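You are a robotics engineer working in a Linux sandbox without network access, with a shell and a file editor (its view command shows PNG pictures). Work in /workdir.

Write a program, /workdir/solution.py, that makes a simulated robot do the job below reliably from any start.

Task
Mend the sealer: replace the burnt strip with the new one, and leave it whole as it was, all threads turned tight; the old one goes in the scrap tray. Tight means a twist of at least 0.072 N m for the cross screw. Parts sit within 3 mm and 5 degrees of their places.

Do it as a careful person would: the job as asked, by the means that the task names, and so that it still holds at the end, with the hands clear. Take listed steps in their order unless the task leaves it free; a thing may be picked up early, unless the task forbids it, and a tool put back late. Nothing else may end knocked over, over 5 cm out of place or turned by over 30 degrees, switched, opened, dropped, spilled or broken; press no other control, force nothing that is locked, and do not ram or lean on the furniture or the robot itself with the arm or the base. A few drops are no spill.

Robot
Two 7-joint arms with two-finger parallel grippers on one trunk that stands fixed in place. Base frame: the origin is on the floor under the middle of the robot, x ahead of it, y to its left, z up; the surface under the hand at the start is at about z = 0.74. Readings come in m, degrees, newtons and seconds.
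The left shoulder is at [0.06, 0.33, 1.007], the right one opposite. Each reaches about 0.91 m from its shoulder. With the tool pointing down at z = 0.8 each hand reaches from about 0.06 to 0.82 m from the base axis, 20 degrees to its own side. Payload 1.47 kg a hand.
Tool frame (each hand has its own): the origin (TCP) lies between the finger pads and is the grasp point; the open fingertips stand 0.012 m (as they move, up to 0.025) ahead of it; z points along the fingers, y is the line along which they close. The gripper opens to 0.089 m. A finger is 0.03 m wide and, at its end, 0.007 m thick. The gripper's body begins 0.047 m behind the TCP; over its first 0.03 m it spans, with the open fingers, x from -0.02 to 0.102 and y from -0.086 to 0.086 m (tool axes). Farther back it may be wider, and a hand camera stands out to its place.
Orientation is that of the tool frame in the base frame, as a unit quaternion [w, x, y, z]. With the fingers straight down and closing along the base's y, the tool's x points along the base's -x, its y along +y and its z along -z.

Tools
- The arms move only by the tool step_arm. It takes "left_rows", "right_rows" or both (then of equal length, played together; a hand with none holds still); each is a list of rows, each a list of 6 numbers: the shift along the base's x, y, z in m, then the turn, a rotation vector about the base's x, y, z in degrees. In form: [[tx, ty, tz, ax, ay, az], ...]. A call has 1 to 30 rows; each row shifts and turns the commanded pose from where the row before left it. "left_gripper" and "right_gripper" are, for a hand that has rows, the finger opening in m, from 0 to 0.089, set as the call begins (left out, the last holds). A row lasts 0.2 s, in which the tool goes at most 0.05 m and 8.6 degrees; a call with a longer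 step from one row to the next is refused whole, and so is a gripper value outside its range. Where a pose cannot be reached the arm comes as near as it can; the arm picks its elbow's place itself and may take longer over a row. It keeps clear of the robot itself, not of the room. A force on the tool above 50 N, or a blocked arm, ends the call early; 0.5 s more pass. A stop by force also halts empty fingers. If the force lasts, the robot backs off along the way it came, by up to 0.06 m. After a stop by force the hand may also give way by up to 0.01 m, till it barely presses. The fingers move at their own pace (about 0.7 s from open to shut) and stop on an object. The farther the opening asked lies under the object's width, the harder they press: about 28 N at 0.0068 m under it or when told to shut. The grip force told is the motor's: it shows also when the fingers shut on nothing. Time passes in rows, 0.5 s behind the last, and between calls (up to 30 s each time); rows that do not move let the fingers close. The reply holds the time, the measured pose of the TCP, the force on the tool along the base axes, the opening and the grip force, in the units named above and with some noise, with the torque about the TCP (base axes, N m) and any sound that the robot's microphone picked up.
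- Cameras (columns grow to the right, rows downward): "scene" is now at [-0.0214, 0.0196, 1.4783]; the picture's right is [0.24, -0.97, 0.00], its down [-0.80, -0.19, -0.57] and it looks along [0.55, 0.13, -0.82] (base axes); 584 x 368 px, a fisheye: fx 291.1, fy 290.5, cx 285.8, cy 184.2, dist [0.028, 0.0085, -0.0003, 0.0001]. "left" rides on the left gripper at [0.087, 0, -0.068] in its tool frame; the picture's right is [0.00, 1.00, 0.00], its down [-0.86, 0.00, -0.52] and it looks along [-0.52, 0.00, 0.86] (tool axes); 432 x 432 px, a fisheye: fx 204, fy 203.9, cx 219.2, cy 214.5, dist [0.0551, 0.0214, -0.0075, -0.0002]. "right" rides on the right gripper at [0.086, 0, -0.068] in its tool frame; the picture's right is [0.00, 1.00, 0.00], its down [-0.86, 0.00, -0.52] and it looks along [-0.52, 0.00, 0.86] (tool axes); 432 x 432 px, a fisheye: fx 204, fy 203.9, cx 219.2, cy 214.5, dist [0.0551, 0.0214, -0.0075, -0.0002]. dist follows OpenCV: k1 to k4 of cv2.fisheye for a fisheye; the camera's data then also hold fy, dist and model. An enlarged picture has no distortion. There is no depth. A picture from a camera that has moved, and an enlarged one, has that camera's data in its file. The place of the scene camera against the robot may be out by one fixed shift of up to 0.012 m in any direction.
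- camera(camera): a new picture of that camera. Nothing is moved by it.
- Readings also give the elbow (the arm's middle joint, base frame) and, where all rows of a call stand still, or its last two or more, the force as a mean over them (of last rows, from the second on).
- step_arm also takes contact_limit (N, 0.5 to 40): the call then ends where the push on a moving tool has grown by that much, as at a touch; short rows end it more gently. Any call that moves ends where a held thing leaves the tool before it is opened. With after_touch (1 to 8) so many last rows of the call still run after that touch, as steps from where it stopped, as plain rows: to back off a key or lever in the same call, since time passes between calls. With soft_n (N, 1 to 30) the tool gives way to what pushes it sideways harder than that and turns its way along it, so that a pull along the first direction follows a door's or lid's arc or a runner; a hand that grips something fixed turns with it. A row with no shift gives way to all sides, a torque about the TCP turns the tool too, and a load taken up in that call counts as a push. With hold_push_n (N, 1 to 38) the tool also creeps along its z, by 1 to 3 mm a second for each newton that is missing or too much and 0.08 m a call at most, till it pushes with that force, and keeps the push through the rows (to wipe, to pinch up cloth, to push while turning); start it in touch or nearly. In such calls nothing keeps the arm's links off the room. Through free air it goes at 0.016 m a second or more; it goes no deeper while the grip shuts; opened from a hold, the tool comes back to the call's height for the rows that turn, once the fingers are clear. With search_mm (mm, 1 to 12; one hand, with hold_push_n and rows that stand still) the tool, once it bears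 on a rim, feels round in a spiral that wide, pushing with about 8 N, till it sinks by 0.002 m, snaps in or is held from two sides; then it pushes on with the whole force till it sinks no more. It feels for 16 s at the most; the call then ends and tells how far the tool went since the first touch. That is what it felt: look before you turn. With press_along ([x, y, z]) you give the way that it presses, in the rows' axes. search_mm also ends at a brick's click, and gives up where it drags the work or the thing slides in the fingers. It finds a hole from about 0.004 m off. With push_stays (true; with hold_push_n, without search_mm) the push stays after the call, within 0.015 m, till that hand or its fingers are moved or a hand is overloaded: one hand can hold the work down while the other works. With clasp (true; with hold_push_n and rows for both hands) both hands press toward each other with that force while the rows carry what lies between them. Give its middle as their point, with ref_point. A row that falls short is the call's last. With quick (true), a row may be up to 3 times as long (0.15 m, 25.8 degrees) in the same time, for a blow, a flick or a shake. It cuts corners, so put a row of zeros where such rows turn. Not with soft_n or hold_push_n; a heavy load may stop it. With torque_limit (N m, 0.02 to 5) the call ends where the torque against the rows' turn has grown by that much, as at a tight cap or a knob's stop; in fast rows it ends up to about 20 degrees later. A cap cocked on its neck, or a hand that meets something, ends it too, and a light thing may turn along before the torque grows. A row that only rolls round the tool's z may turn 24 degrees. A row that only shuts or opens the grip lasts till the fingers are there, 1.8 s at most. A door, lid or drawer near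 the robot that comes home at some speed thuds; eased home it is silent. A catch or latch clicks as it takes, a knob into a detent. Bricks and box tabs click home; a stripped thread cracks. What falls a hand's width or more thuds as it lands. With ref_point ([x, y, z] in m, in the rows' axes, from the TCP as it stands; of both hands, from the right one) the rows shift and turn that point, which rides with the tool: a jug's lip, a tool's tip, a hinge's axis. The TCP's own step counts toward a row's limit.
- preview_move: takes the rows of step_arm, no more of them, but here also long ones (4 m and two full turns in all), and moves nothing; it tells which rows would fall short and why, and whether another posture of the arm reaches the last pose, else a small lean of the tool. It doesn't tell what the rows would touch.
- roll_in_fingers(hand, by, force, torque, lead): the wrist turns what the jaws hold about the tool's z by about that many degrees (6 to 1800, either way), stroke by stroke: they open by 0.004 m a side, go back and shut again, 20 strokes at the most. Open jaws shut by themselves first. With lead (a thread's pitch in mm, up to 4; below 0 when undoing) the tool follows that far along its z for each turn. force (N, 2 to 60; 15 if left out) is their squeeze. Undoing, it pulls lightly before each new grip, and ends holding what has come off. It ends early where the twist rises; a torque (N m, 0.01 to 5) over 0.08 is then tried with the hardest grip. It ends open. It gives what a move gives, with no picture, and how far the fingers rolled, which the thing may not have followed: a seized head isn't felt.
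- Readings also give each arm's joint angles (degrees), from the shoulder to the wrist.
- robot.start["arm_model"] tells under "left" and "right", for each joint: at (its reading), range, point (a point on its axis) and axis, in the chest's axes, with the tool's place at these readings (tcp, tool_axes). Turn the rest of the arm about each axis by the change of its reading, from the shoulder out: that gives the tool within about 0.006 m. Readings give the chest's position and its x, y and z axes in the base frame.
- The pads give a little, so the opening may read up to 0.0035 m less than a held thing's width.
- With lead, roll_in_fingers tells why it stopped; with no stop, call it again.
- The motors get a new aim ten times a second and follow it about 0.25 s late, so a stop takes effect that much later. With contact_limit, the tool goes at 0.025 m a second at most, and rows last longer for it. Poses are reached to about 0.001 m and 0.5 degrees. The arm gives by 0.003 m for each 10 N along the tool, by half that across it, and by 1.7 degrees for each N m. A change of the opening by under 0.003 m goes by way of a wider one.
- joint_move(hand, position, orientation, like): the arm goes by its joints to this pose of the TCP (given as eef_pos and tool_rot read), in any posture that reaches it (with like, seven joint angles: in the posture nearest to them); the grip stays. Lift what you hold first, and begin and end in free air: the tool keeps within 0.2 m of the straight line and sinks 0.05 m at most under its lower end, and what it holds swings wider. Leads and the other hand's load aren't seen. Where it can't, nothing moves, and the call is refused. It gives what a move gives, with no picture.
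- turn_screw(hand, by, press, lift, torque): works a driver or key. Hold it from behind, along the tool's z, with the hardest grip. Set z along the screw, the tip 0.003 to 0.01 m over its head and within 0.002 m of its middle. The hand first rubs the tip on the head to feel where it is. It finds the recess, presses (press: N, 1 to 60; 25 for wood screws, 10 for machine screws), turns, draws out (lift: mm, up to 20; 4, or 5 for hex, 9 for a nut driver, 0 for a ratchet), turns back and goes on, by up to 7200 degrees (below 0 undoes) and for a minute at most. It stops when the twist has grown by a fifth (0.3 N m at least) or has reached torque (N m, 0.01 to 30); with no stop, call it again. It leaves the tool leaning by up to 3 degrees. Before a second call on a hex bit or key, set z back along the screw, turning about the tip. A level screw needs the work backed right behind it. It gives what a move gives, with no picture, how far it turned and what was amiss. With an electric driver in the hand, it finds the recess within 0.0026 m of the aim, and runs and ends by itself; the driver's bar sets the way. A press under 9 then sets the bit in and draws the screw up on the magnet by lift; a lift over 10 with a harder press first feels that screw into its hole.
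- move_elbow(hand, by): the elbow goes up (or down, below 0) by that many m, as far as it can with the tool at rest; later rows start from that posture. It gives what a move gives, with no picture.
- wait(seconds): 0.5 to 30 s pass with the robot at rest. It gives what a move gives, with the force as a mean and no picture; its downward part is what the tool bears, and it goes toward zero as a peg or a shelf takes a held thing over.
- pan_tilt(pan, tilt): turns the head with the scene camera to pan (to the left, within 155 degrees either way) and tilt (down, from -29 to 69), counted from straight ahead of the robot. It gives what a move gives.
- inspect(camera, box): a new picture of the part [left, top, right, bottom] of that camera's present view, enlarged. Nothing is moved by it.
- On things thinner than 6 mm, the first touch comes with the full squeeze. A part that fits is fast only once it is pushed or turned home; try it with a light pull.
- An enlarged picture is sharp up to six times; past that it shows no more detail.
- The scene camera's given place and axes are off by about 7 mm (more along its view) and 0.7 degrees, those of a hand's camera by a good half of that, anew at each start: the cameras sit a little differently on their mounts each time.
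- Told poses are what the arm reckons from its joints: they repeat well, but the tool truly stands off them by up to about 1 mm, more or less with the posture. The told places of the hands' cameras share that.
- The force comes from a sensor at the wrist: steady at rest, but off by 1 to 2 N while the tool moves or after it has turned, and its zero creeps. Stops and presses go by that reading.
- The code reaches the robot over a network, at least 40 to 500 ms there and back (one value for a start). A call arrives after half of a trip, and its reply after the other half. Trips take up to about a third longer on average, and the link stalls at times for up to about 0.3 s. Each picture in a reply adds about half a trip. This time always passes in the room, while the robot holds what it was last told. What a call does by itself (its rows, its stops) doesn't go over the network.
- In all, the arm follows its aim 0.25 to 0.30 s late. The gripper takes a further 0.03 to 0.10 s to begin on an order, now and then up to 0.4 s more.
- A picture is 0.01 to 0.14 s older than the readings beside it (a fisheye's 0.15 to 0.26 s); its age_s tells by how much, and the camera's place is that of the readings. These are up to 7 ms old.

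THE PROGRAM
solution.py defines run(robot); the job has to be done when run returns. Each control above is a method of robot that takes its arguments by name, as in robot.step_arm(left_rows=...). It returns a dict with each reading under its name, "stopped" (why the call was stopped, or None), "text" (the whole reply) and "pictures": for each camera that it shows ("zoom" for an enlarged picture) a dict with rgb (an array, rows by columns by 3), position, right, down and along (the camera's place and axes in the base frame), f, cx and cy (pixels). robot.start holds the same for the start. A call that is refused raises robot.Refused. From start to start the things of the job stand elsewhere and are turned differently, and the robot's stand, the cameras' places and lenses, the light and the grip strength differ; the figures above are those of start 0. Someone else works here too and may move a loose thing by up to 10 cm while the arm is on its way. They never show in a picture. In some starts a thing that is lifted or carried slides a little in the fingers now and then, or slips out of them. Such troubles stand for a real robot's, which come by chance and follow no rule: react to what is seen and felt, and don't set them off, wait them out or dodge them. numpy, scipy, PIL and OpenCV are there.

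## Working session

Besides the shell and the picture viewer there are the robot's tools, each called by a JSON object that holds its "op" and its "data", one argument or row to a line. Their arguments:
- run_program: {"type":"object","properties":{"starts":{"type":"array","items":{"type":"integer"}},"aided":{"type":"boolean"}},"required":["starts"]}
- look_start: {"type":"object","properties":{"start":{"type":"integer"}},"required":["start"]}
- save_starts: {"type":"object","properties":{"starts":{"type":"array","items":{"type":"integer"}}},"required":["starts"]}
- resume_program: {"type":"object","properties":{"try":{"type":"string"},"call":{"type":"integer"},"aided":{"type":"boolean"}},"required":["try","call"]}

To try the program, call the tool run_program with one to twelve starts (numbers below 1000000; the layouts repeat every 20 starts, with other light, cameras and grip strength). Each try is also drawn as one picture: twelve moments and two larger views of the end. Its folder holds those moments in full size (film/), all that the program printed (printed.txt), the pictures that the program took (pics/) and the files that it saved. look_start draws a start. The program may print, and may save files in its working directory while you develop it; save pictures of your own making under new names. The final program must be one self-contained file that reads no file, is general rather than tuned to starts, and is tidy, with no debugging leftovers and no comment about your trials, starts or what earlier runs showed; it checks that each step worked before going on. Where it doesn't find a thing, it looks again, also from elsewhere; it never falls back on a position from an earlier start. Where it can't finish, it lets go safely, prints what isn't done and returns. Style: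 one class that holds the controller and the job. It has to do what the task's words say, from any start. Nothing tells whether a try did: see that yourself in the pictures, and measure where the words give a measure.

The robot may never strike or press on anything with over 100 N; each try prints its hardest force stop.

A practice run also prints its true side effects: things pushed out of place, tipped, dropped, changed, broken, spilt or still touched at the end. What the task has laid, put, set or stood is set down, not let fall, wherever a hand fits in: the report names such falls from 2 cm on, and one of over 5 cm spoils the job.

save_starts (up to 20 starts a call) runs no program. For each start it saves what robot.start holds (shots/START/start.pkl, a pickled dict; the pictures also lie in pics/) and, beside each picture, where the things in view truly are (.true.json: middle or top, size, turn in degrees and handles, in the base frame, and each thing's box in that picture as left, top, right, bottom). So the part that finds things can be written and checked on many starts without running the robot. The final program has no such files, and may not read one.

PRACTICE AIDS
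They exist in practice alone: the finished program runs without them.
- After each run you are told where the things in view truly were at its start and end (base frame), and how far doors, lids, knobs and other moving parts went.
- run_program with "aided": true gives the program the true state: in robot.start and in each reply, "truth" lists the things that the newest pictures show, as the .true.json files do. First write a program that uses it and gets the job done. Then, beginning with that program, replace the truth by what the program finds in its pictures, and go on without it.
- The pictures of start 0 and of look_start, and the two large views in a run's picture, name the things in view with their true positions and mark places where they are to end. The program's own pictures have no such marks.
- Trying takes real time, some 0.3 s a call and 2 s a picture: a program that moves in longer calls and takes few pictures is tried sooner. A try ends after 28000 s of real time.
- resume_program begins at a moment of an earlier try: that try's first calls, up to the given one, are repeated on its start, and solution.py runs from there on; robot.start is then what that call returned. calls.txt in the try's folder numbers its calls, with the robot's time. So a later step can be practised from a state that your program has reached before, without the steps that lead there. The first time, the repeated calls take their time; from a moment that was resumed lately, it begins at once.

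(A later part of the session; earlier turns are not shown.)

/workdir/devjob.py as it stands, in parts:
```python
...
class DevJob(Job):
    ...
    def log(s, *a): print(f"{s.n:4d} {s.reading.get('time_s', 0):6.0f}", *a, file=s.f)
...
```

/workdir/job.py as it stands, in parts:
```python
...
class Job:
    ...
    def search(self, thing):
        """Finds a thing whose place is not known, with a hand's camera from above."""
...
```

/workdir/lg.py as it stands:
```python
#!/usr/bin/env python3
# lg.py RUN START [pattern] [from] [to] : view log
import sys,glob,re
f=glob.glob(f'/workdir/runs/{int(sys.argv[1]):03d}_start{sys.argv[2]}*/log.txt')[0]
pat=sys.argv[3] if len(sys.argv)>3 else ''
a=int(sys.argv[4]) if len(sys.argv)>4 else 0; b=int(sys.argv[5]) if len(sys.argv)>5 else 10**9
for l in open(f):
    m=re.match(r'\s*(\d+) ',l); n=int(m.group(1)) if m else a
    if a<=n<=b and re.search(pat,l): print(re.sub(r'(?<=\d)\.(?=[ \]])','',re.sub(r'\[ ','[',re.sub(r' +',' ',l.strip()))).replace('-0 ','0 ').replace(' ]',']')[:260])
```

```bash
cd /workdir; grep -n "THREAD\|PITCH" parts.py
```

```text
122:THREAD, PITCH = 5 * MM, 0.8 * MM
```

```bash
cd /workdir && cat > sq.py <<'EOF'
#!/usr/bin/env python3
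import sys,glob,re
run=int(sys.argv[1])
for d in sorted(glob.glob(f'runs/{run:03d}_start*')):
    L=open(d+'/log.txt').read().split('\n'); seq={'right':[], 'left':[]}; cur=None
    for i,l in enumerate(L):
        if 'STEP 9 ' in l: break
        m=re.search(r'HEIGHT (\w+) screw (\S+)',l)
        if m:
            cur=m.group(1); t=re.search(r'truth cross screw \[(.*?)\] yaw (\S+) tilt (\S+)',L[i+1])
            seq[cur].append(f"h{m.group(2)}"+(f"y{float(t.group(2)):.0f}"+(f"t{t.group(3)}" if t.group(3)!='0' else '') if t else ''))
        m=re.search(r"turn \{'stopped': (.*?), 'time_s': (\S+?),(?: 'turned': (\S+?))?\}",l)
        if m:
            w=m.group(1); w={'None':'', "'the twist has grown'":'TW', "'it comes no further out'":'NF'}.get(w,w[:25])
            seq[cur].append(f"[{w}{abs(float(m.group(3) or 0)):.0f}]")
        m=re.search(r'TROUBLE the (\w+) screw (does not come free|.*)',l)
        if m: seq[m.group(1)].append('STUCK' if 'free' in m.group(2) else '!'+m.group(2)[:12])
    for k in seq: print(d[-3:],k[0],' '.join(seq[k]))
EOF
chmod +x sq.py; ./sq.py 36
```

```text
160 r h0.6y-90 [371] h1.5y100 [481] h2.9y22 [484] h4.8y-76 [TW267] h5.2y-120 STUCK h5.8y-119 [NF384] h5.3y-97
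160 l h-0.4y-90 [523] h1.5y-108 [736] h3.3y-105 ['the bit has found no rec0] h4.5y-120 [625] h5.0y-96 STUCK h4.7y-94 [TW0] h5.2y81 STUCK h5.0y81 [TW0] h5.2y79 STUCK h4.9y79 [NF414] h4.3y121
161 r h0.1y-90 [484] h1.5y104 [483] h2.6y14 [483] h4.2y-77 [484] h4.5y165 [TW4] h4.8y166 STUCK !is not to be !is nowhere t !is nowhere t
161 l h-0.4y-90 [543] h1.0y-83 [676] h2.5y-180 [1058] h2.7y96 h4.9y87 h4.5y86
162 r h0.5y-90 [474] h1.8y116 [998] h3.7y13 [384] h5.3y-92 [TW0] h5.2y-90 STUCK h5.2y-90 [NF399] h5.1y104 !slipped out  !is nowhere t !is nowhere t
162 l h-0.4y-90 [483] h1.1y-143 [483] h2.6y125 [384] h4.0y32 [TW468] h4.8y140
163 r h0.3y-90 [473] h1.8y171 [473] h3.4y81 [473] h3.8y-8 ['the bit has found no rec0] h5.7y150 [111] h5.2y-125 ['the bit has left its rec151] h5.1y71 ['the bit has found no rec0] h6.0y-114 ['the bit has left its rec254] h5.6y-44 [TW4] h5.4y-42 STUCK h5.3y-43 [TW5] h5.2y-43 STUCK !is not to be !is not to be
163 l h0.2y-90 [1016] h2.2y-163 [513] h3.9y143 [722] h5.6y146 [398] h3.3y-168 [NF726] h4.4y-151
164 r h0.1y-90 [473] h1.7y99 [471] h2.7y9 [51] h3.5y-173 [756] h5.8y-92 [TW52] h5.4y-100 STUCK h3.1y-102 [TW268] h5.4y177 STUCK h5.1y176 [TW59] h5.4y-106 STUCK h5.2y-108 [TW0] h5.0y-106 STUCK
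164 l h0.0y-90 [523] h1.3y-103 [733] h3.1y-95 [161] h4.1y-8 [NF433] h5.3y-101
165 r h0.2y-90 [473] h1.7y100 [473] h3.0y8 [374] h4.3y-85 [TW267] h5.2y-96 STUCK h5.3y-95 [TW0] h5.2y-91 STUCK h5.4y-92 [NF399] h4.4y115
165 l h0.3y-90 [470] h1.9y-139 [111] h2.6y-153 [353] h4.0y118 [513] h5.5y52 [TW3] h5.1y49 STUCK h4.9y49 [NF433] h3.3y-102 [TW2] h5.3y15 STUCK h4.8y14 [NF480] h5.1y-59
166 r h0.4y-90 [101] h1.6y-160 [918] h3.0y13 [383] h4.6y-75 [483] h6.5y-163 [TW0] h5.3y-170 STUCK h5.2y-171 [TW47] h5.3y-116 STUCK
166 l h0.1y-90 [484] h0.9y132 [673] h2.8y130 [484] h4.3y43 [TW216] h4.9y35
167 r h0.0y-90 [481] h1.0y113 [484] h2.9y22 [909] h4.7y-172 [529] h4.9y-7
167 l h-0.4y-90 [543] h1.2y-165 [453] h2.7y-164 [543] h4.2y-166 [454] h5.0y-165 [398] h4.6y44
168 r h0.3y-90 ['the bit has left its rec52] h0.9y-41 ['the bit has left its rec52] h0.5y-9 [NF271] h0.6y115 [682] h2.6y20 [483] h3.7y-70 [111] h4.7y-77 [383] h2.9y103 [NF383] h2.5y9 [NF483] h6.0y-78
168 l h-0.2y-90 [543] h1.3y-166 [553] h2.4y-158 [181] h3.6y-77 [NF553] h5.2y-59
169 r h0.3y-90 [473] h1.3y103 [988] h3.6y-79 [473] h5.3y-170 [NF399] h4.7y17
169 l h0.1y-90 [513] h1.5y165 ['the bit has found no rec0] h2.5y-69 ['the bit has found no rec0] h2.2y49 [1029] h4.4y-23 [383] h5.0y-151 [TW0] h4.8y-157 STUCK h5.3y-156 [NF399] h5.1y37
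170 r h0.0y-90 [111] h0.9y-167 [919] h2.8y5 [473] h4.0y-82 [TW291] h4.9y-94 STUCK h4.9y-94 [TW4] h4.9y-92 STUCK h4.9y-91 [TW0] h4.8y-93 STUCK h4.8y-93 [NF383] h5.9y-173
170 l h0.1y-90 [523] h1.5y-105 [433] h2.8y167 [433] h4.1y76 [NF433] h4.9y-29 STUCK h4.9y-28 [NF438] h5.6y176
171 r h0.5y-90 [998] h2.8y164 [473] h4.0y80 ['the bit has found no rec210] h5.0y91 [NF383] h4.9y-55 STUCK h5.5y-52 [NF398] h6.2y96
171 l h0.4y-90 [433] h1.8y-112 [523] h3.3y155 [1009] h5.0y55 [NF399] h5.1y120
```

```bash
cd /workdir && ./sq.py 34; grep -n "def undo" -A22 job_v3.py; grep -n "def lift" -A16 job_v3.py
```

```text
120 r h-0.1y-90 [473] h1.0y99 [929] h3.3y-82 [TW693] h4.8y-116 STUCK
120 l h0.0y-90 [493] h0.9y-22 ['the bit has found no rec483] h2.1y130 ['the bit has left its rec122] h3.0y121 ['the bit has left its rec121] h3.9y122 ['the bit has left its rec136] h4.6y135
121 r h0.1y-90 [473] h1.3y99 [473] h3.0y9 [484] h4.0y-79 [484] h5.0y-174
121 l h-0.4y-90 [533] h1.1y-175 [171] h2.0y-82 [534] h3.5y-87 [171] h5.0y9
122 r h0.4y-90 ['the bit has left its rec396] h0.6y46 [101] h1.4y21 ['the bit has found no rec0] h1.8y-169 ['the bit has left its rec136] h2.4y-4 [NF353] h2.6y19 [999] h4.5y-85 STUCK h4.9y-86 [NF464] h5.0y-86 STUCK h4.7y-86 [NF958] h5.4y97
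122 l h0.2y-90 [NF384] h0.2y-90 [1009] h2.3y131 [909] h4.4y-52 STUCK h4.5y-54 [474] h5.3y-161
123 r h0.6y-90 [503] h1.6y133 [473] h2.8y11 [473] h4.4y-80 STUCK h4.5y-79 [474] h3.4y180 [NF483] h3.3y102 [NF483] h5.2y-13 STUCK h2.8y-14 [281] h5.7y95
123 l h0.1y-90 [473] h1.5y122 [1005] h3.5y50 [383] h5.5y-56 !slipped out 
124 r h0.4y-90 [473] h1.5y102 [918] h4.1y5 [968] h4.6y-177
124 l h0.3y-90 [NF452] h0.4y-87 [523] h2.1y-96 [732] h3.7y-90 [434] h4.9y178 STUCK h5.1y178 [161] h6.0y-178
125 r h0.2y-90 [483] h1.3y113 [122]
125 l 
126 r h0.2y-90 [491] h1.5y137 [NF373] h1.6y-146 [978] h3.7y104 [899] h4.4y-84
126 l h-0.3y-90 [131] h-0.1y42 [51] h0.3y134 [402] h1.1y-142 [NF450] h1.5y-134 [NF371] h1.3y-120 ['the bit has left its rec151] h1.4y41 ['the bit has left its rec143] h2.0y-162 [934] h4.0y41 [TW337] h4.9y58 STUCK h4.9y59 [71] h4.8y29 STUCK
127 r h0.0y-90 [473] h1.7y101 [818] h3.1y-173 [473] h4.7y98 STUCK
127 l h-0.3y-90 [553] h0.9y-156 [1088] h3.4y-170 [553] h4.4y-158
128 r h0.4y-90 [384] h1.4y9 [382] h2.3y-63 [808] h4.8y3 STUCK h4.9y5 [473] h5.9y-81
128 l h-0.4y-90 [551] h0.9y-157 [936] h3.0y111 [553] h4.5y111
129 r h-0.1y-90 [61] h0.6y12 [955] h2.2y-78 [473] h4.0y-172 [634] h4.0y-174 [NF384] h4.7y26 STUCK h5.5y26 [NF434] h5.5y91
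129 l h-0.0y-90 [471] h1.1y140 [383] h2.7y36 [1049] h5.0y-21
133 r h0.2y-90 [91] h0.3y-41 [837] h2.4y114 [1008] h4.8y16 STUCK
133 l h-0.2y-90 [493] h1.0y143 [1025] h3.0y47 [1007] h4.5y-29
135 r h0.4y-90 [61] h0.3y-65 [586] h1.9y123 [231] h2.0y41 [231] h3.0y119 [948] h5.8y11
135 l h0.2y-90 ['the bit has found no rec0] h0.1y-86 [51] h0.3y-59 [566] h1.5y114 [NF393] h1.6y169 [NF433] h1.8y-163 [NF414] h1.8y-130 [908] h3.5y20 ['the bit has left its rec151] h3.8y-162 [NF938] h5.2y21
805:    def undo(self, screw):
806-        """Turns a screw out just to its thread's end: past that it may cock and wrench the driver."""
807-        why = ""
808-        for _ in range(15):
809-            height = self.sight_screw(screw)
810-            if height > 0.75 * THREAD and (self.threaded[screw.name] < 90 or "no further" in why):
811-                self.threaded[screw.name] = 0
812-                screw.pose = self.things["body"].pose @ PLACES[screw.name] @ shift(z=THREAD)
813-                return
814-            by = max(self.threaded[screw.name], (1 - height / THREAD) * THREAD_TURN, 180)
815-            why, turned = self.drive(screw, -by, 0.4 if height < 0.25 * THREAD else 0.16)
816-            self.threaded[screw.name] = max(self.threaded[screw.name] - max(turned, 120), 1)
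817-        raise RuntimeError(f"the {screw.name} does not come loose")
818-
819-    def tighten(self, name):
820-        screw, why = self.things[name], ""
821-        self.search(screw)
822-        if screw.hand or not self.in_place(screw, 8):
823-            self.install("right", name)
824-        for _ in range(15):
825-            height = self.sight_screw(screw)
826-            if why and "recess" not in why and "slid" not in why and height < 0.3 * THREAD:
827-                return
589:    def lift(self, hand, thing, proper=True):
590-        """Picks a thing up and draws it clear of where it was."""
591-        self.pick(hand, thing, proper)
592-        way = np.array([0, 0, 0.03 if thing.name == "arm" else 0.018])
593-        if thing.name == "pin":
594-            across, along, up = apart(self.things["body"].pose @ PLACES["pin"], thing.pose)[:3]
595-            if np.hypot(across, up) < 6 and along > -49:
596-                way = (self.things["body"].pose @ PLACES["pin"])[:3, 1] * (-50 - along) * MM
597-        if not self.pull(hand, shift(*way) @ self.aim[hand]):
598-            if thing.name in self.threaded:
599-                self.threaded[thing.name] = 360
600-            self.release(hand, thing, thing.rested)
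601-            raise RuntimeError(f"the {thing.name} does not come free")
602-
603-    def place(self, hand, thing, base, offset, way, within=None):
604-        """Brings the held thing to base.pose @ offset, the last stretch from 'way' (mm, in its axes), and lets go.
605-
```

```bash
cd /workdir && ls runs | awk -F_ '{print $1}' | uniq -c | tr '\n' ' '; echo; for d in runs/0{09,10,11,12,13,14,15,2,30,31,32,33}*; do for f in $d/log.txt $d/printed.txt; do [ -f $f ] && n=$(grep -c -i "twist\|no further" $f) && echo "$f $n"; done; done 2>/dev/null
```

```text
      1 002       1 003       1 004       1 005       1 006       1 007       1 008       1 009       4 010       1 011       1 012       1 013       1 014      12 015       1 016       8 017       1 018       1 019       2 020       4 021       3 022       1 023       1 024       1 025       1 026       1 027       1 028       8 029       4 030       4 031       8 032       8 033      12 034      12 035      12 036 
runs/011_start0/printed.txt 4
runs/027_start0/log.txt 2
runs/029_start101/log.txt 4
runs/029_start102/log.txt 4
runs/029_start103/log.txt 18
runs/029_start107/log.txt 6
runs/029_start110/log.txt 4
runs/029_start113/log.txt 4
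runs/031_start100/log.txt 12
runs/031_start101/log.txt 6
runs/031_start110/log.txt 2
runs/031_start115/log.txt 2
runs/032_start101/log.txt 4
runs/032_start107/log.txt 4
runs/033_start100/log.txt 4
runs/033_start101/log.txt 4
runs/033_start102/log.txt 4
runs/033_start103/log.txt 4
runs/033_start104/log.txt 4
runs/033_start107/log.txt 4
runs/033_start113/log.txt 4
runs/033_start115/log.txt 4
```

```bash
cd /workdir && ls runs/036_start164; sed -n 310,320p runs/036_start164/calls.txt | cut -c1-400; ls runs/036_start164/film
```

```text
calls.txt
film
film.png
fits
log.txt
pics
printed.txt
solution.py
state0.pkl
state1.pkl
state2.pkl
state3.pkl
state4.pkl
state5.pkl
state6.pkl
state7.pkl
310 642.5 s camera
311 642.7 s inspect
312 642.9 s inspect
313 643.1 s inspect
314 645.0 s step_arm
315 647.2 s step_arm
316 659.0 s turn_screw
317 661.2 s step_arm
318 664.4 s step_arm
319 665.8 s step_arm
320 669.1 s step_arm
00_0s.png
01_39s.png
02_81s.png
03_116s.png
04_165s.png
05_254s.png
06_411s.png
07_694s.png
08_1108s.png
09_1307s.png
10_1530s.png
11_1748s.png
```

```bash
cd /workdir && for r in 29 31 32 33; do ./sq.py $r 2>/dev/null | grep -v ' [rl] $' | sed "s/^/$r /"; done | cut -c1-420; grep -i "twist\|no further\|turned" runs/011_start0/printed.txt | cut -c1-200
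```

```text
29 101 r !is not to be h0.7 [473] h1.2 [473] h3.2 [746] h5.2 [NF383] h5.1 [NF473] h6.5
29 101 l !is not to be !is not to be !is not to be
29 102 r h0.4 [634] h1.2 [1018] h4.0 [1018] h4.9 [NF433] h5.7 ['the grip bears no more t3] h4.5
29 102 l h0.0 [826] h1.8 [481] h3.1 [361] h4.3 ['the bit has left its rec107] !is not to be
29 103 r h0.4 [473] h1.9 [1008] h4.2 [1008] h6.3 ['the grip bears no more t307] h5.8 ['the driver slides in the32] h5.6 ['the driver slides in the239] h5.5 ['the grip bears no more t156] h5.7 ['the grip bears no more t3] h5.9 ['the grip bears no more t3] h5.5 ['the grip bears no more t32] h5.7 ['the grip bears no more t3] h5.5 ['the grip bears no more t3] h6.0 ['the grip bears no more t51] h5.6 ['the grip bears no mo
29 107 r h0.3 [473] h1.5 [473] h3.2 [474] h4.5 [473] h5.5 [NF383] h6.1 [NF473] h6.0 !stopped 9.4 
29 107 l h-0.1 [491] h1.2 [493] h2.6 [451] h3.9 [493] h4.5 [NF493] h5.0 ['the driver slides in the302] h4.9
29 110 r h0.6 [988] h2.9 [90] h3.7 [453] h5.3 ['the grip bears no more t256] h6.0 ['the grip bears no more t5] h5.8 ['the driver slides in the19] h5.9 ['the bit has slid off the129]
29 113 r h0.2 ['the bit has found no rec373] h0.5 [694] h2.6 [371] h3.9 [91] h4.5 ['the bit has found no rec717] h6.1 [483] h5.6 [441] h5.6 [766] h6.7 ['the bit has found no rec0] h6.1 ['the driver slides in the64] h6.0 ['the grip bears no more t4] h5.4 ['the driver slides in the19] h4.8 ['the driver slides in the40] h5.6 ['the bit has left its rec39] h5.6 ['the driver slides in the153] h5.2 !does not com h5.6 ['the 
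31 100 r h0.5y-90 [NF918] h0.6y-89 [453] h1.2y0 [121] h1.9y171 [909] h2.7y-17 [755] h2.9y74 [NF626] h6.2y-20 [TW0] h5.1y-25
31 100 l h-0.0y-90 [483] h1.3y162 [NF404] h1.5y-138 ['the bit has found no rec686] h3.4y101 [688] h4.6y84 [TW63] h4.9y124
31 101 r h-0.1y-90 [473] h-2.5y97 [473] h2.5y7 [473] h0.6y-84 [NF746] h3.3y82 [484] h2.0y-79 [NF483] h5.9y-176 [299] h5.2y-133
31 101 l h0.1y-90 [491] h1.6y-136 [483] h3.0y123 [181] h3.5y-177 [493] h5.1y130 [NF451] h5.4y2 [298] h3.8y113
31 110 r h0.1y-90 [473] h1.2y103 [453] h2.7y13 [453] h3.8y-79 [473] h5.6y-171 [247] h5.8y-125 [NF299] h5.0y-114
31 110 l h-0.1y-90 [533] h1.5y-174 [533] h2.9y-175 [533] h5.7y-175 [483] h4.5y105 [251] h5.8y-136
31 115 r h-2.0y-90 [998] h2.3y120 ['the bit has found no rec191] h3.1y-147 [909] h5.9y20 [TW0] h5.5y10 !stopped 6.5  !stopped 5.7 
32 101 r h0.4y-90 [98] h0.7y86 h0.8y86 [TW197] h0.4y-107 [TW4] h0.3y-117
32 107 r h0.6y-90 [99] h0.6y95 h0.7y95 [TW67] h0.2y-104 [TW4] h-0.1y-111
33 100 r h0.4y-90 ['the bit has found no rec0] h0.3y-87 h0.5y-87 [TW5] h0.2y-106 [TW83] h0.3y-113
33 101 r h0.6y-90 [99] h1.2y-175 h1.3y-175 [TW4] h0.8y-108 [TW20] h0.8y-116
33 102 r h0.3y-90 [99] h0.8y-166 h0.8y-166 ['the bit has found no rec0] h0.9y-166 ['the bit has found no rec0] h0.9y-166 [TW208] h0.4y-106 [TW4] h0.2y-117
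33 103 r h0.4y-90 [99] h0.8y90 h0.9y90 [TW171] h0.4y-103 [TW52] h0.2y-111
33 104 r h-0.0y-90 [99] h0.7y91 h0.7y91 [TW183] h0.2y-105 ['the bit has found no rec0] h-0.1y-105 [TW3] h0.0y-112
33 107 r h0.3y-90 [98] h0.6y91 h0.7y91 [TW117] h0.3y-109 [TW0] h0.3y-118
33 113 r h0.5y-90 [99] h1.1y91 h1.0y91 [TW65] h0.7y-102 [TW0] h0.6y-112
33 115 r h0.1y-90 [99] h0.6y-161 h0.6y-161 [TW111] h0.2y-103 [TW4] h-0.0y-113
    >> turned: -553.0 | stopped: it comes no further out
[-32.1, -28.5, 50.7, 127.8, 22.9, 73.5, 173.9] it comes no further out 63.146639823913574
    >> turned: -111.0
    >> turned: -694.0
    >> turned: -443.0
    >> turned: -281.0
    >> turned: -543.0 | stopped: it comes no further out
[-68.7, -58.9, 81.5, 92.7, 58.5, 96.0, 144.9] it comes no further out 57.17482662200928
```

```bash
cd /workdir && cat parts.py
```

```text
# ---------------------------------------------------------------- the things (sizes in mm)
# A thing's y axis runs along it and its z axis points up. The sealer's own axes lie in the middle of
# its deck, y toward the hinge; the arm, the cover and the strips share them when they are in place.

COLOURS = {"blue": (-0.33, -0.27, -0.15), "black": (0.0, 0.0, -0.3), "red": (0.58, 0.0, -0.2),
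           "orange": (0.19, 0.22, -0.09), "brown": (0.08, 0.05, -0.19), "wood": (0.12, 0.2, -0.13)}
BOTH = (-1, 1)
SCREW_HOLES = (-118, 118)
TABLE, BOARD, DECK = ((-225, 330), (-495, 470)), ((-200, 330), (-470, 410)), ((-60, 60), (-190, 190))
DECK_HEIGHT = 62


def kind(pieces, lies=(), spots=(), paint=(), top=0, grip=(0, 0, 0, 0), play=16, faces=(), upsets=None):
    """One kind of thing.

    lies: its poses on a level surface, the usual one first; spots: (x, y, z, size) of what is worth a close
    look; paint: (colour, half width, from y, to y) as it looks from above, at the height 'top';
    grip: (width, how far the fingers stand toward the camera, z of their tips, the camera's side
    along y, or 0 where both ends are alike); play: how much wider the fingers open for it;
    faces: for each other side that it can be gripped from, the axes that stand in for its own, and the width;
    upsets: its poses on a level surface after a fall.
    """
    upsets = [inv(axes) for axes, _ in faces] if upsets is None else upsets
    return SimpleNamespace(form=shape(*pieces), lies=lies, spots=spots, paint=paint, top=top, grip=grip, play=play,
                           faces=[(np.eye(4), grip[0]), *faces], upsets=upsets,
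                           length=np.ptp([patch[2:] for patch in paint] or [0]))


def bar_faces(half, low, high):
    """The sides and the underside of a bar of that section."""
    return [(shift(z=(low + high) / 2 * MM) @ turn(y=roll) @ shift(z=-(low + depth / 2) * MM), width)
            for roll, depth, width in ((90, 2 * half, high - low), (-90, 2 * half, high - low), (180, high - low, 2 * half))]


def either_way(pose):
    return [pose, turn(z=180) @ pose]


def strip(colour):
    return kind([block((-8, 8), (-100, 100), (0, 8), 0.3),
                 *(hole((0, 92 * s, 4 + 4 * up), 2, 2.7, up) for s in BOTH for up in BOTH),
                 block((-1.5, 1.5), (-86.3, 86.3), (7, 8), 0, "z- x+y+ x+y- x-y+ x-y-")],
                [np.eye(4), shift(z=8 * MM)], [(0, 88 * s, 8, 60) for s in BOTH],
                [(colour, 8, -100, 100), ("line", 1.5, -86, 86)], 8, (16, 0, 1.5, 0), faces=bar_faces(8, 0, 8))


def screw(outward):
    """The fingers grip a screw off their middle: upright to keep clear of the cover, lying to leave its shank free."""
    profile = [(-12, 2), (-11.5, 2.5), (0, 2.5), (0, 4.5), (2.9, 4.5), (4, 3.6)]
    lying = shift(z=4.5 * MM) @ turn(x=-80)
    return kind([lathe(2, (0, 0, 0), profile, [1, 3, 4, 5], [1, 3])], [lying], [(0, 0, -2, 38)],
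                [("line", 4.5, 0, 4), ("line", 2.5, -12, 0)], 4, (9, outward, -1, 1), 5.5,
                [(inv(lying) @ shift(0, (12 - outward) * MM, 1.5 * MM), 9)], [shift(z=4 * MM) @ turn(x=180)])


HOLDER = kind([lathe(2, (0, 0, 0), [(-16, 10), (0, 10)], [0, 1]), hole((0, 0, 0), 2, 4, 1)],
              [shift(z=16 * MM)], [(0, 0, 0, 45)], [("wood", 9.5, -9.5, 9.5)], 11)
BODY = [roughly(0.4, block((-42, 42), (-170, 170), (-59, -14), 5)),
        roughly(0.2, block((-34, 34), (-166, 166), (-14, 0), 0, "z-")),
        *(roughly(0.18, block((14 * s, 19 * s)[::s], (139, 165), (0, 44), 0.5, "z- x+y+ x-y+")) for s in BOTH),
        roughly(0.18, block((-19, 19), (163.4, 168.8), (0, 36.4), 0.5, "z- x+y- x-y-")),
        block((-14, 14), (141.2, 163.4), (0, 20.1), 0.5, "x- x+ y+"),
        *(hole((19 * s, 152, 32), 0, 3.6, s) for s in BOTH), *(hole((0, y, 0), 2, 2.6, 1) for y in SCREW_HOLES),
        *(lathe(2, (0, 92 * s, 0), [(0, 1.9), (5, 1.9), (7.1, 1)], [2], [0]) for s in BOTH),
        roughly(0.18, lathe(2, (0, -150, 0), [(0, 7), (20, 7)], [1]))]
ARM = [roughly(0.18, block((-13, 13), (141, 164.5), (21, 43), 0.4, "y-")),
       roughly(0.2, block((-12.9, 12.9), (-168.2, 141), (21.3, 43), 1.5, "y+")),
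       roughly(0.35, block((-17, 17), (-166.5, -78.5), (43, 58.5), 5.5)),
       roughly(0.3, block((-6, 6), (-100, 100), (16, 21.3), 0.5, "z+")),
       *(hole((13 * s, 152, 32), 0, 3.3, s) for s in BOTH)]
KINDS = {
    "sealer": kind([*BODY, *ARM, bulk((-14, 14), (-129, 129), (0, 12)), bulk((-38, -20), (143, 161), (23, 41))],
                   either_way(shift(z=DECK_HEIGHT * MM)), [(0, 135, 20, 130), (0, -120, 20, 150)], [("blue", 50, -170, 170)], 50),
    "body": kind(BODY, [shift(z=DECK_HEIGHT * MM)], [(0, 140, 20, 100), (0, -135, 0, 110)]),
    "arm": kind(ARM, [shift(z=-16 * MM)], [(0, 145, 43, 70), (0, -90, 52, 70), (0, -160, 52, 70)],
                [("blue", 15, -78, 163), ("black", 17, -168, -78)], 28, (25.8, 20, 24, -1),
                faces=bar_faces(12.9, 16, 43),
                upsets=[shift(z=height * MM) @ turn(x=tilt) @ turn(y=roll) @ shift(z=-32 * MM) for height, tilt, roll in
                        ((16.5, 0, 36), (16.5, 0, -36), (14.7, 0, 80), (14.7, 0, -80), (22, -3.5, 180))]),
    "pin": kind(
        [lathe(1, (0, 0, 0), [(-17.3, 6.9), (-15.3, 9), (0, 9), (0, 3), (42.5, 3), (45, 1.2)], [0, 2], [1, 3, 4])],
        [shift(z=9 * MM)], [(0, 12, 0, 75)], [("red", 9, -17, 0), ("line", 3, 0, 44)], 11, (18, 17.5, -6.5, -1),
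        upsets=[shift(0, -8.6 * MM, 17.3 * MM) @ turn(x=90)]),
    "cover": kind(
        [block((-14, 14), (-104, 104), (0, 11.8), 0, "z- y+ y-"),
         *(block((-14, 14), (104 * s, 107.2 * s)[::s], (0, 12), 0, "z-") for s in BOTH),
         *(block((-14, 14), (107.2 * s, 128.8 * s)[::s], (0, 3), 0, "z-") for s in BOTH),
         *(hole((0, y, 1.5 + 1.5 * up), 2, 3.3, up) for y in SCREW_HOLES for up in BOTH),
         *(line((14 * s, -128.8, 0), (14 * s, 128.8, 0), (0, 0, -1)) for s in BOTH),
         *(line((-14, 128.8 * s, 0), (14, 128.8 * s, 0), (0, 0, -1)) for s in BOTH)],
        [np.eye(4)], [(0, 112 * s, 5, 65) for s in BOTH], [("orange", 14, -104, 104)], 12, (28, 12, 2.5, 0),
        faces=bar_faces(14, 0, 12)),
    "burnt strip": strip("brown"),
    "new strip": strip("white"),
    "right screw": screw(-5.5),
    "left screw": screw(5.5),
    "driver": kind(
        [roughly(0.6, lathe(1, (0, 0, 0), [(-53, 8), (-46, 15), (-36.4, 16.1), (-5, 16.1), (10, 15.3), (24.9, 12.3),
                                           (31, 12.3), (42, 12.9), (47, 12), (50.5, 7)], [2, 5], [2, 3, 4, 6, 7])),
         roughly(0.22, lathe(1, (0, 0, 0), [(50.5, 3), (136.7, 3), (149.4, 2.9), (153, 0.4)], [1]))],
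        [shift(z=15.2 * MM) @ turn(x=-3.8)], [(0, 15, 0, 110), (0, 135, 0, 55)],
        [("black", 16, -36, 25), ("orange", 12, 25, 50), ("orange", 15, -52, -36), ("line", 3, 50, 150)], 17,
        (27, 38, -10, 1)),
    "right holder": HOLDER,
    "left holder": HOLDER,
    "tray": kind(
        [*(roughly(0.6, line((42.5 * s, -112, 0), (42.5 * s, 112, 0))) for s in BOTH),
         *(roughly(0.6, line((-30, 125 * s, 0), (30, 125 * s, 0))) for s in BOTH), bulk((-42, 42), (-124, 124), (-20, -16)),
         *(bulk((39 * s, 42 * s)[::s], (-124, 124), (-20, 0)) for s in BOTH),
         *(bulk((-42, 42), (121 * s, 124 * s)[::s], (-20, 0)) for s in BOTH)],
        [shift(z=20 * MM)], [(0, 0, 0, 290)], [("red", 42, -125, 125)], 15),
    "fixtures": kind([*(bulk((-150, -110), (y - 5, y + 5), (-62, -54)) for y in (210, 330)),
                      *(bulk((165 + 0.466 * z, 330), (-40, 380), (z, z + 30)) for z in range(-62, 200, 30))]),
}

# Where the parts belong, in the sealer's axes.
PLACES = {"arm": np.eye(4), "cover": np.eye(4), "burnt strip": np.eye(4), "new strip": np.eye(4),
          "pin": shift(-20.5 * MM, 152 * MM, 32 * MM) @ turn(z=-90),
          "right screw": shift(0, SCREW_HOLES[0] * MM, 3 * MM), "left screw": shift(0, SCREW_HOLES[1] * MM, 3 * MM)}
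THREAD, PITCH = 5 * MM, 0.8 * MM


def fingertips(opening):
    """How far (mm) the fingertips stand ahead of the TCP; the fingers swing on links."""
    return np.sqrt(55 ** 2 - (opening / 2 - 9) ** 2) - 29.9


def gripper(opening, camera=False):
    half, tip = opening / 2, fingertips(opening)
    pieces = [bulk((-27, 27), (-50, 50), (-170, -47))]
    for s in BOTH:
        for x, inner, outer, z in ((14.6, 0, 7, (-45, 0)), (12, 3, 12, (-45, -14)), (16, 3, 25, (-70, -42))):
            pieces.append(bulk((-x, x), ((half + inner) * s, (half + outer) * s)[::s], np.add(z, tip)))
        pieces.append(bulk((-16, 16), ((half / 2 + 8) * s, (half + 42) * s)[::s], (-75, tip - 60)))
    if camera:
        pieces += [bulk((27, 104), (-25, 25), (-110, -50)), bulk((-45, 45), (-45, 45), (-260, -100))]
    return shape(*pieces)


def finger_edges(opening):
    """The outline of the fingers' ends, as their own camera sees it."""
    half, tip = opening / 2, fingertips(opening)
    return shape(*(piece for s in BOTH for piece in (
        line((-9, (half - 0.1) * s, tip - 2.8), (9, (half - 0.1) * s, tip - 2.8), (0, -s, 0)),
        line((-13.4, (half - 0.1) * s, tip - 30), (-13.4, (half - 0.1) * s, tip - 8), (0, -s, 0)),
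        line((15, (half + 6.85) * s, tip - 13), (15, (half + 6.85) * s, tip - 5), (1, 0, 0)),
        line((13.9, (half + 2.8) * s, tip - 1), (13.9, (half + 6.6) * s, tip - 1), (1, 0, 0)))))
```

```bash
cd /workdir && for s in 162 168 169; do n=$(./lg.py 36 $s 'SLIP .* screw' | tail -1 | awk '{print $1}'); ./lg.py 36 $s 'SLIP|SPOT|truth cross screw |fit.*screw|TROUBLE|DRAG' $n $((n+130)) | cut -c1-150 | head -32; done
```

```text
584 1247 SLIP right screw induced [-43.92 -223.87 44.9 0 0.24 -0.15]
584 1247 TROUBLE the right screw slipped out of the fingers
589 1252 fit103 right screw 0.23 moved [-11.39 -5.83 0 0 0 -0.15] at [-10.79 -124.6 8 0 0 -0.12]
590 1252 fit104 right screw 0.38 moved [-12.61 0.13 0 0 0 -0.01] at [-71.84 -259.94 -46 0 0 -0.01]
595 1252 fit105 right screw 0.48 moved [-0.48 0.05 0.28 0 0.05 -0.01] at [-44.52 -163.28 4.5 -0.05 -115.68 137.86]
595 1252 fit106 right screw 0.44 moved [-8.06 2.19 0 0 0 0.2] at [-36.94 -160.81 4 0.31 180 0]
596 1252 fit107 right screw 0.44 moved [-4.84 0 -0.01 0 4.69 -0.83] at [-39.68 -163.27 4.5 -4.76 -113.29 135.01]
597 1252 fit108 right screw 0.49 moved [-9.72 0 -0.01 0 -2.68 0.47] at [-35.28 -162.99 4.5 -2.72 114.35 -136.27]
597 1252 fit109 right screw 0.43 moved [-8.08 2.2 0 0 0 0.35] at [-36.92 -160.8 4 0.55 180 0]
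598 1252 fit110 right screw 0.43 moved [-4.77 0.01 0.07 0 2.52 -0.44] at [-30.51 -162.84 4.5 -0.17 115.62 -137.79]
599 1252 fit111 right screw 0.25 moved [-3.25 1.03 5.85 0 -5.97 1.05] at [-37.56 -108.75 4.5 -64.29 57.82 -68.9]
599 1252 fit112 right screw 0.23 moved [5.79 -6.35 0 0 0 -0.01] at [-37.15 -117.79 4 127.29 -127.26 0]
600 1252 fit113 right screw 0.31 moved [0.2 0.08 0.46 0 0.13 -0.02] at [-42.03 -234.32 -57.5 -75.54 31.39 -37.41]
600 1252 fit114 right screw 0.58 moved [-1.44 0.73 0 0 0 -0.01] at [-44.03 -234 -58 166.3 -68.87 0]
601 1252 fit115 right screw 0.54 moved [-0.42 -0.37 0 0 0 -0.01] at [-44.07 -233.43 -58 166.31 -68.86 0]
602 1252 fit116 right screw 0.24 moved [-0.45 -0.21 -1.21 0 0.02 0] at [-44.73 -111.55 4.5 -61.85 61.88 -73.74]
602 1252 fit117 right screw 0.25 moved [-0.83 0.46 0 0 0 -0.03] at [-43.96 -111.17 4 127.31 -127.24 0]
603 1252 fit118 right screw 0.40 moved [3.01 0.37 2.1 0 0.97 -0.17] at [-207.87 -126.01 -69.5 -61.45 62.51 -74.5]
603 1252 fit119 right screw 0.34 moved [-0.29 -0.99 0 0 0 0] at [-209.01 -122.71 -70 127.28 -127.27 0]
604 1252 fit120 right screw 0.00 moved [6.8 3.26 -35.18 1.35 -12.16 -0.09] at [7.41 -115.49 -27.18 1.35 -12.16 -0.06]
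605 1252 fit121 right screw 0.55 moved [-7.18 -11.27 -16.25 -11.63 4.75 0.28] at [-66.41 -271.34 -62.25 -11.63 4.75 0.28]
606 1252 fit122 right screw 0.39 moved [-7.28 3.73 -9.53 -0.45 -0.8 0.05] at [-74.49 -269.58 -71.7 -12.07 3.96 0.43]
607 1252 fit123 right screw 1.00 moved [-10.76 -5.29 0.82 -28.04 0.2 -0.03] at [-33.8 -169.5 -55.15 -0.21 -145.54 105.66]
607 1252 fit124 right screw 0.58 moved [-11.76 -1.91 9.41 18.26 0.09 0.01] at [-32.8 -171.52 -70.41 -0.02 -177.63 28.55]
608 1252 fit125 right screw 0.77 moved [-0.29 7.58 3.1 -9.3 0.2 0.01] at [-33.51 -170.1 -63.31 -0.43 -153.5 93.43]
609 1252 fit126 right screw 0.58 moved [-11.92 15.13 0.15 -18.5 0.57 -0.09] at [-32.64 -172.39 -75.37 -0.59 -136.03 117.22]
609 1252 fit127 right screw 0.73 moved [-11.04 -1.89 9.39 18.33 0.19 0.03] at [-33.52 -171.51 -70.39 -0.05 -177.52 28.65]
610 1252 fit128 right screw 0.53 moved [-0.07 0.02 -0.03 0.05 0.1 0] at [-33.45 -171.48 -70.37 -0.07 -177.41 28.7]
611 1252 fit129 right screw 0.31 moved [2.56 -15.54 7.03 18.59 -1.66 -0.26] at [-205.77 -125.56 -52.97 -48.87 46.52 -79.61]
611 1252 fit130 right screw 0.33 moved [3.38 6.13 5.4 -28.01 -0.2 -0.05] at [-216.13 -126.38 -75.4 111.74 -111.65 -28.06]
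611 1252 SPOT right screw right False
611 1252 truth cross screw [1 118 4] yaw 140.0 tilt 0 z [-4 12]
875 1802 SLIP left screw induced [-17.65 -7.68 61.3 0 0 0]
875 1802 TROUBLE the left screw slipped out of the fingers
880 1815 fit161 left screw 0.21 moved [0.79 -9.06 0 0 0 -15.28] at [0.79 108.94 8 0 0 -15.28]
885 1815 fit162 left screw 0.26 moved [-0.71 -7.31 -2.23 -9.28 -0.79 -0.04] at [-0.71 110.69 5.77 -9.28 -0.79 -0.04]
885 1815 SPOT left screw left False
891 1823 SPOT left screw left False
894 1829 fit163 left screw 0.27 moved [-13.14 1.84 0 0 0 0] at [-13.14 119.84 8 0 0 0]
899 1829 fit164 left screw 0.07 moved [0.51 1.74 0.82 -0.05 -0.23 0] at [0.51 119.74 8.82 -0.05 -0.23 0]
899 1829 SPOT left screw left False
906 1836 fit165 left screw 0.31 moved [-3.51 -0.23 -1.33 0 -0.17 0.03] at [76.99 -216.35 -57.5 -80 -0.12 0.14]
906 1836 fit166 left screw 0.42 moved [-0.22 0.94 0 0 0 0] at [80.28 -215.94 -58 180 0 0]
907 1836 fit167 left screw 0.39 moved [14.55 -0.34 -1.95 0 -0.35 0.06] at [74.05 -216.98 -57.5 -80 -0.25 0.29]
907 1836 fit168 left screw 0.38 moved [-2.1 0.91 0 0 0 -15.28] at [57.4 -215.91 -58 178.4 23.92 0]
908 1836 fit169 left screw 0.26 moved [3.21 -2.33 1.38 -8.8 0.06 -0.04] at [83.71 -214.05 -54.97 -88.8 0.02 -0.08]
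908 1836 fit170 left screw 0.52 moved [9.44 -0.02 -15.67 0.27 -0.69 -0.01] at [91.7 -215.22 -45.33 -179.72 -0.01 1.09]
909 1836 fit171 left screw 0.43 moved [9.41 2.33 -3.65 -18.32 -0.78 0.12] at [101.15 -217.56 -41.8 161.94 0 -2.09]
910 1836 fit172 left screw 0.33 moved [-0.25 -0.17 0.51 -0.16 -0.12 -0.01] at [59.25 -214.53 -57.24 -80.16 -0.1 0.08]
910 1836 fit173 left screw 0.32 moved [0.5 0.4 0.17 0.18 0.32 -0.01] at [61.55 -215.64 -61.17 -179.82 -0.01 -0.5]
910 1836 SPOT left screw left False
915 1853 fit174 left screw 0.29 moved [-15.85 2.25 0 0 0 0.03] at [-74.79 -304.46 -46 0 0 0.16]
920 1853 fit175 left screw 0.28 moved [0.28 0.13 0.73 0 -0.75 0.13] at [88.28 -215.76 -57.5 -80 -0.53 0.63]
920 1853 fit176 left screw 0.33 moved [-4.84 -1.59 0 0 0 0] at [83.16 -214.91 -58 180 0 0]
921 1853 fit177 left screw 0.35 moved [5.17 0.26 1.47 0 -6.22 1.1] at [79.67 -215.01 -57.5 -79.91 -4.41 5.26]
921 1853 fit178 left screw 0.47 moved [-21.07 -2.02 0 0 0 -0.02] at [53.43 -214.48 -58 180 0.03 0]
922 1853 fit179 left screw 0.30 moved [0.32 -0.01 -0.06 0 -0.05 0.01] at [61.32 -216.56 -57.5 -80 -0.04 0.04]
922 1853 fit180 left screw 0.34 moved [-5.44 -1.59 0 0 0 0.02] at [55.56 -214.91 -58 180 -0.04 0]
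923 1853 fit181 left screw 0.27 moved [-6.44 -0.75 -4.24 0 -0.18 0.03] at [-31.06 -167.69 4.5 -0.18 115.61 -137.78]
923 1853 fit182 left screw 0.34 moved [3.69 3.39 0 0 0 -0.01] at [-41.19 -168.61 4 0.01 -180 0]
924 1853 fit183 left screw 0.22 moved [-6.07 -9.13 -10.57 -12.43 -1.31 -0.23] at [-64.99 -315.82 -56.57 -12.43 -1.32 -0.1]
925 1853 fit184 left screw 0.18 moved [0.14 -0.14 0.77 0.17 0.49 -0.01] at [88.14 -214.48 -57.62 -95.83 0.36 -0.42]
925 1853 fit185 left screw 0.31 moved [12.31 -1.61 10.24 2.56 -0.12 -0.04] at [102.09 -214.94 -71.24 -177.44 -0.07 0.18]
926 1853 fit186 left screw 0.22 moved [-0.23 0.27 -0.12 -0.6 -0.12 0.02] at [74.27 -216.57 -57.78 -80.6 -0.09 0.1]
901 1701 SLIP left screw induced [-20.08 -21.36 62.1 0 0.08 0.13]
901 1701 TROUBLE the left screw slipped out of the fingers
906 1705 fit166 left screw 0.31 moved [-10.36 -6.99 0 0 0 -0.02] at [-10.36 111.01 8 0 0 -0.02]
911 1705 fit167 left screw 0.38 moved [-4.61 -1.14 -6.44 0 -7.16 1.26] at [-213.54 -77.89 -69.5 -64.74 57.01 -67.95]
911 1705 fit168 left screw 0.28 moved [-4.52 5.48 0 0 0 0] at [-212.48 -77.98 -70 127.28 -127.27 0]
912 1705 fit169 left screw 0.00 moved [3.62 7.96 -30.71 4.73 -2.53 0.2] at [3.62 125.96 -22.71 4.73 -2.53 0.2]
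913 1705 fit170 left screw 0.22 moved [1.94 -19.18 14.39 -18.97 -1.31 0.2] at [-196.16 -84.44 -48.12 -76.38 74.87 -63.77]
913 1705 fit171 left screw 0.33 moved [-12.56 -2.03 -13.4 -18.55 0.88 -0.15] at [-204.97 -69.94 -56.6 117.03 -116.72 -18.18]
913 1705 SPOT left screw right False
922 1719 fit172 left screw 0.48 moved [1.7 -1.38 -7.8 0 6.76 -1.19] at [-34.3 163.58 4.5 -79.9 4.79 -5.71]
922 1719 fit173 left screw 0.55 moved [-3.49 7.52 0 0 0 0.01] at [-39.49 163.98 4 180 -0.01 0]
923 1719 fit174 left screw 0.51 moved [0.92 0.71 4.04 0 -4.35 0.77] at [-32.9 167.54 4.5 -79.99 1.71 -2.04]
924 1719 fit175 left screw 0.43 moved [-7.11 -0.72 -4.07 0 0.5 -0.09] at [-215.63 203.61 -69.5 -61.65 62.2 -74.13]
924 1719 fit176 left screw 0.47 moved [4.36 3.15 0 0 0 -0.03] at [-214.65 192.14 -70 127.32 -127.24 0]
925 1719 fit177 left screw 0.51 moved [4.37 0.11 0.65 0 -0.11 0.02] at [-215.01 199.24 -69.5 -61.69 62.13 -74.04]
926 1719 fit178 left screw 0.46 moved [3.54 1.85 -7.26 -0.35 -1.92 0] at [-31.04 164.98 -0.93 -104.34 -1.36 1.74]
926 1719 fit179 left screw 0.55 moved [-6.18 3.59 5.65 18.79 -1.25 -0.2] at [-37.37 164.68 -17.6 -177.2 -0.04 1.95]
927 1719 fit180 left screw 0.41 moved [0.33 0.17 -0.36 0.11 1.04 0] at [-30.7 164.6 -1.01 -104.24 -0.63 0.8]
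928 1719 fit181 left screw 0.52 moved [6.53 3.33 -6.26 28.13 1.59 0.34] at [-217.09 189.97 -73.86 -39.4 41.7 -84]
928 1719 fit182 left screw 0.55 moved [-0.71 0.32 -0.31 -0.35 0.01 -0.03] at [-211.82 197.21 -69.69 127.13 -127.06 -0.38]
929 1719 fit183 left screw 0.54 moved [-0.07 2.03 -2.98 0.22 0.58 0] at [-218.17 190.11 -77.29 -38.83 41.98 -84.32]
929 1719 SPOT left screw left False
932 1729 fit184 left screw 0.23 moved [-12.82 3.25 0 0 0 -0.01] at [-12.82 121.25 8 0 0 -0.01]
937 1729 fit185 left screw 0.18 moved [-3.8 -4.92 2.31 -9.67 2.05 -0.13] at [-3.8 113.08 10.31 -9.67 2.05 -0.13]
937 1729 SPOT left screw left False
945 1740 fit186 left screw 0.36 moved [-0.46 -0.03 -0.16 0 -1.22 0.22] at [-46.66 -144.54 4.5 -62.37 61.04 -72.74]
945 1740 fit187 left screw 0.29 moved [1.25 0.19 0 0 0 0] at [-46.69 -146.25 4 127.28 -127.28 0]
946 1740 fit188 left screw 0.24 moved [-0.15 0.19 1.08 0 -0.41 0.07] at [-207.4 24.15 -69.5 -62.03 61.58 -73.39]
946 1740 fit189 left screw 0.44 moved [-1.27 5.34 0 0 0 15.29] at [-213.84 25.27 -70 109.22 -143.08 0]
947 1740 fit190 left screw 0.25 moved [1.77 0.2 1.16 0 6.53 -1.15] at [-206.91 -34.4 -69.5 -65.16 56.27 -67.06]
947 1740 fit191 left screw 0.35 moved [-4.89 4.2 0 0 0 0.03] at [-213.82 -29.36 -70 142.77 -109.61 0]
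948 1740 fit192 left screw 0.00 moved [-6.82 8.2 -6.76 9.43 0.15 0] at [-35.73 -172.8 -69.75 -54.69 54.88 -77.49]
```

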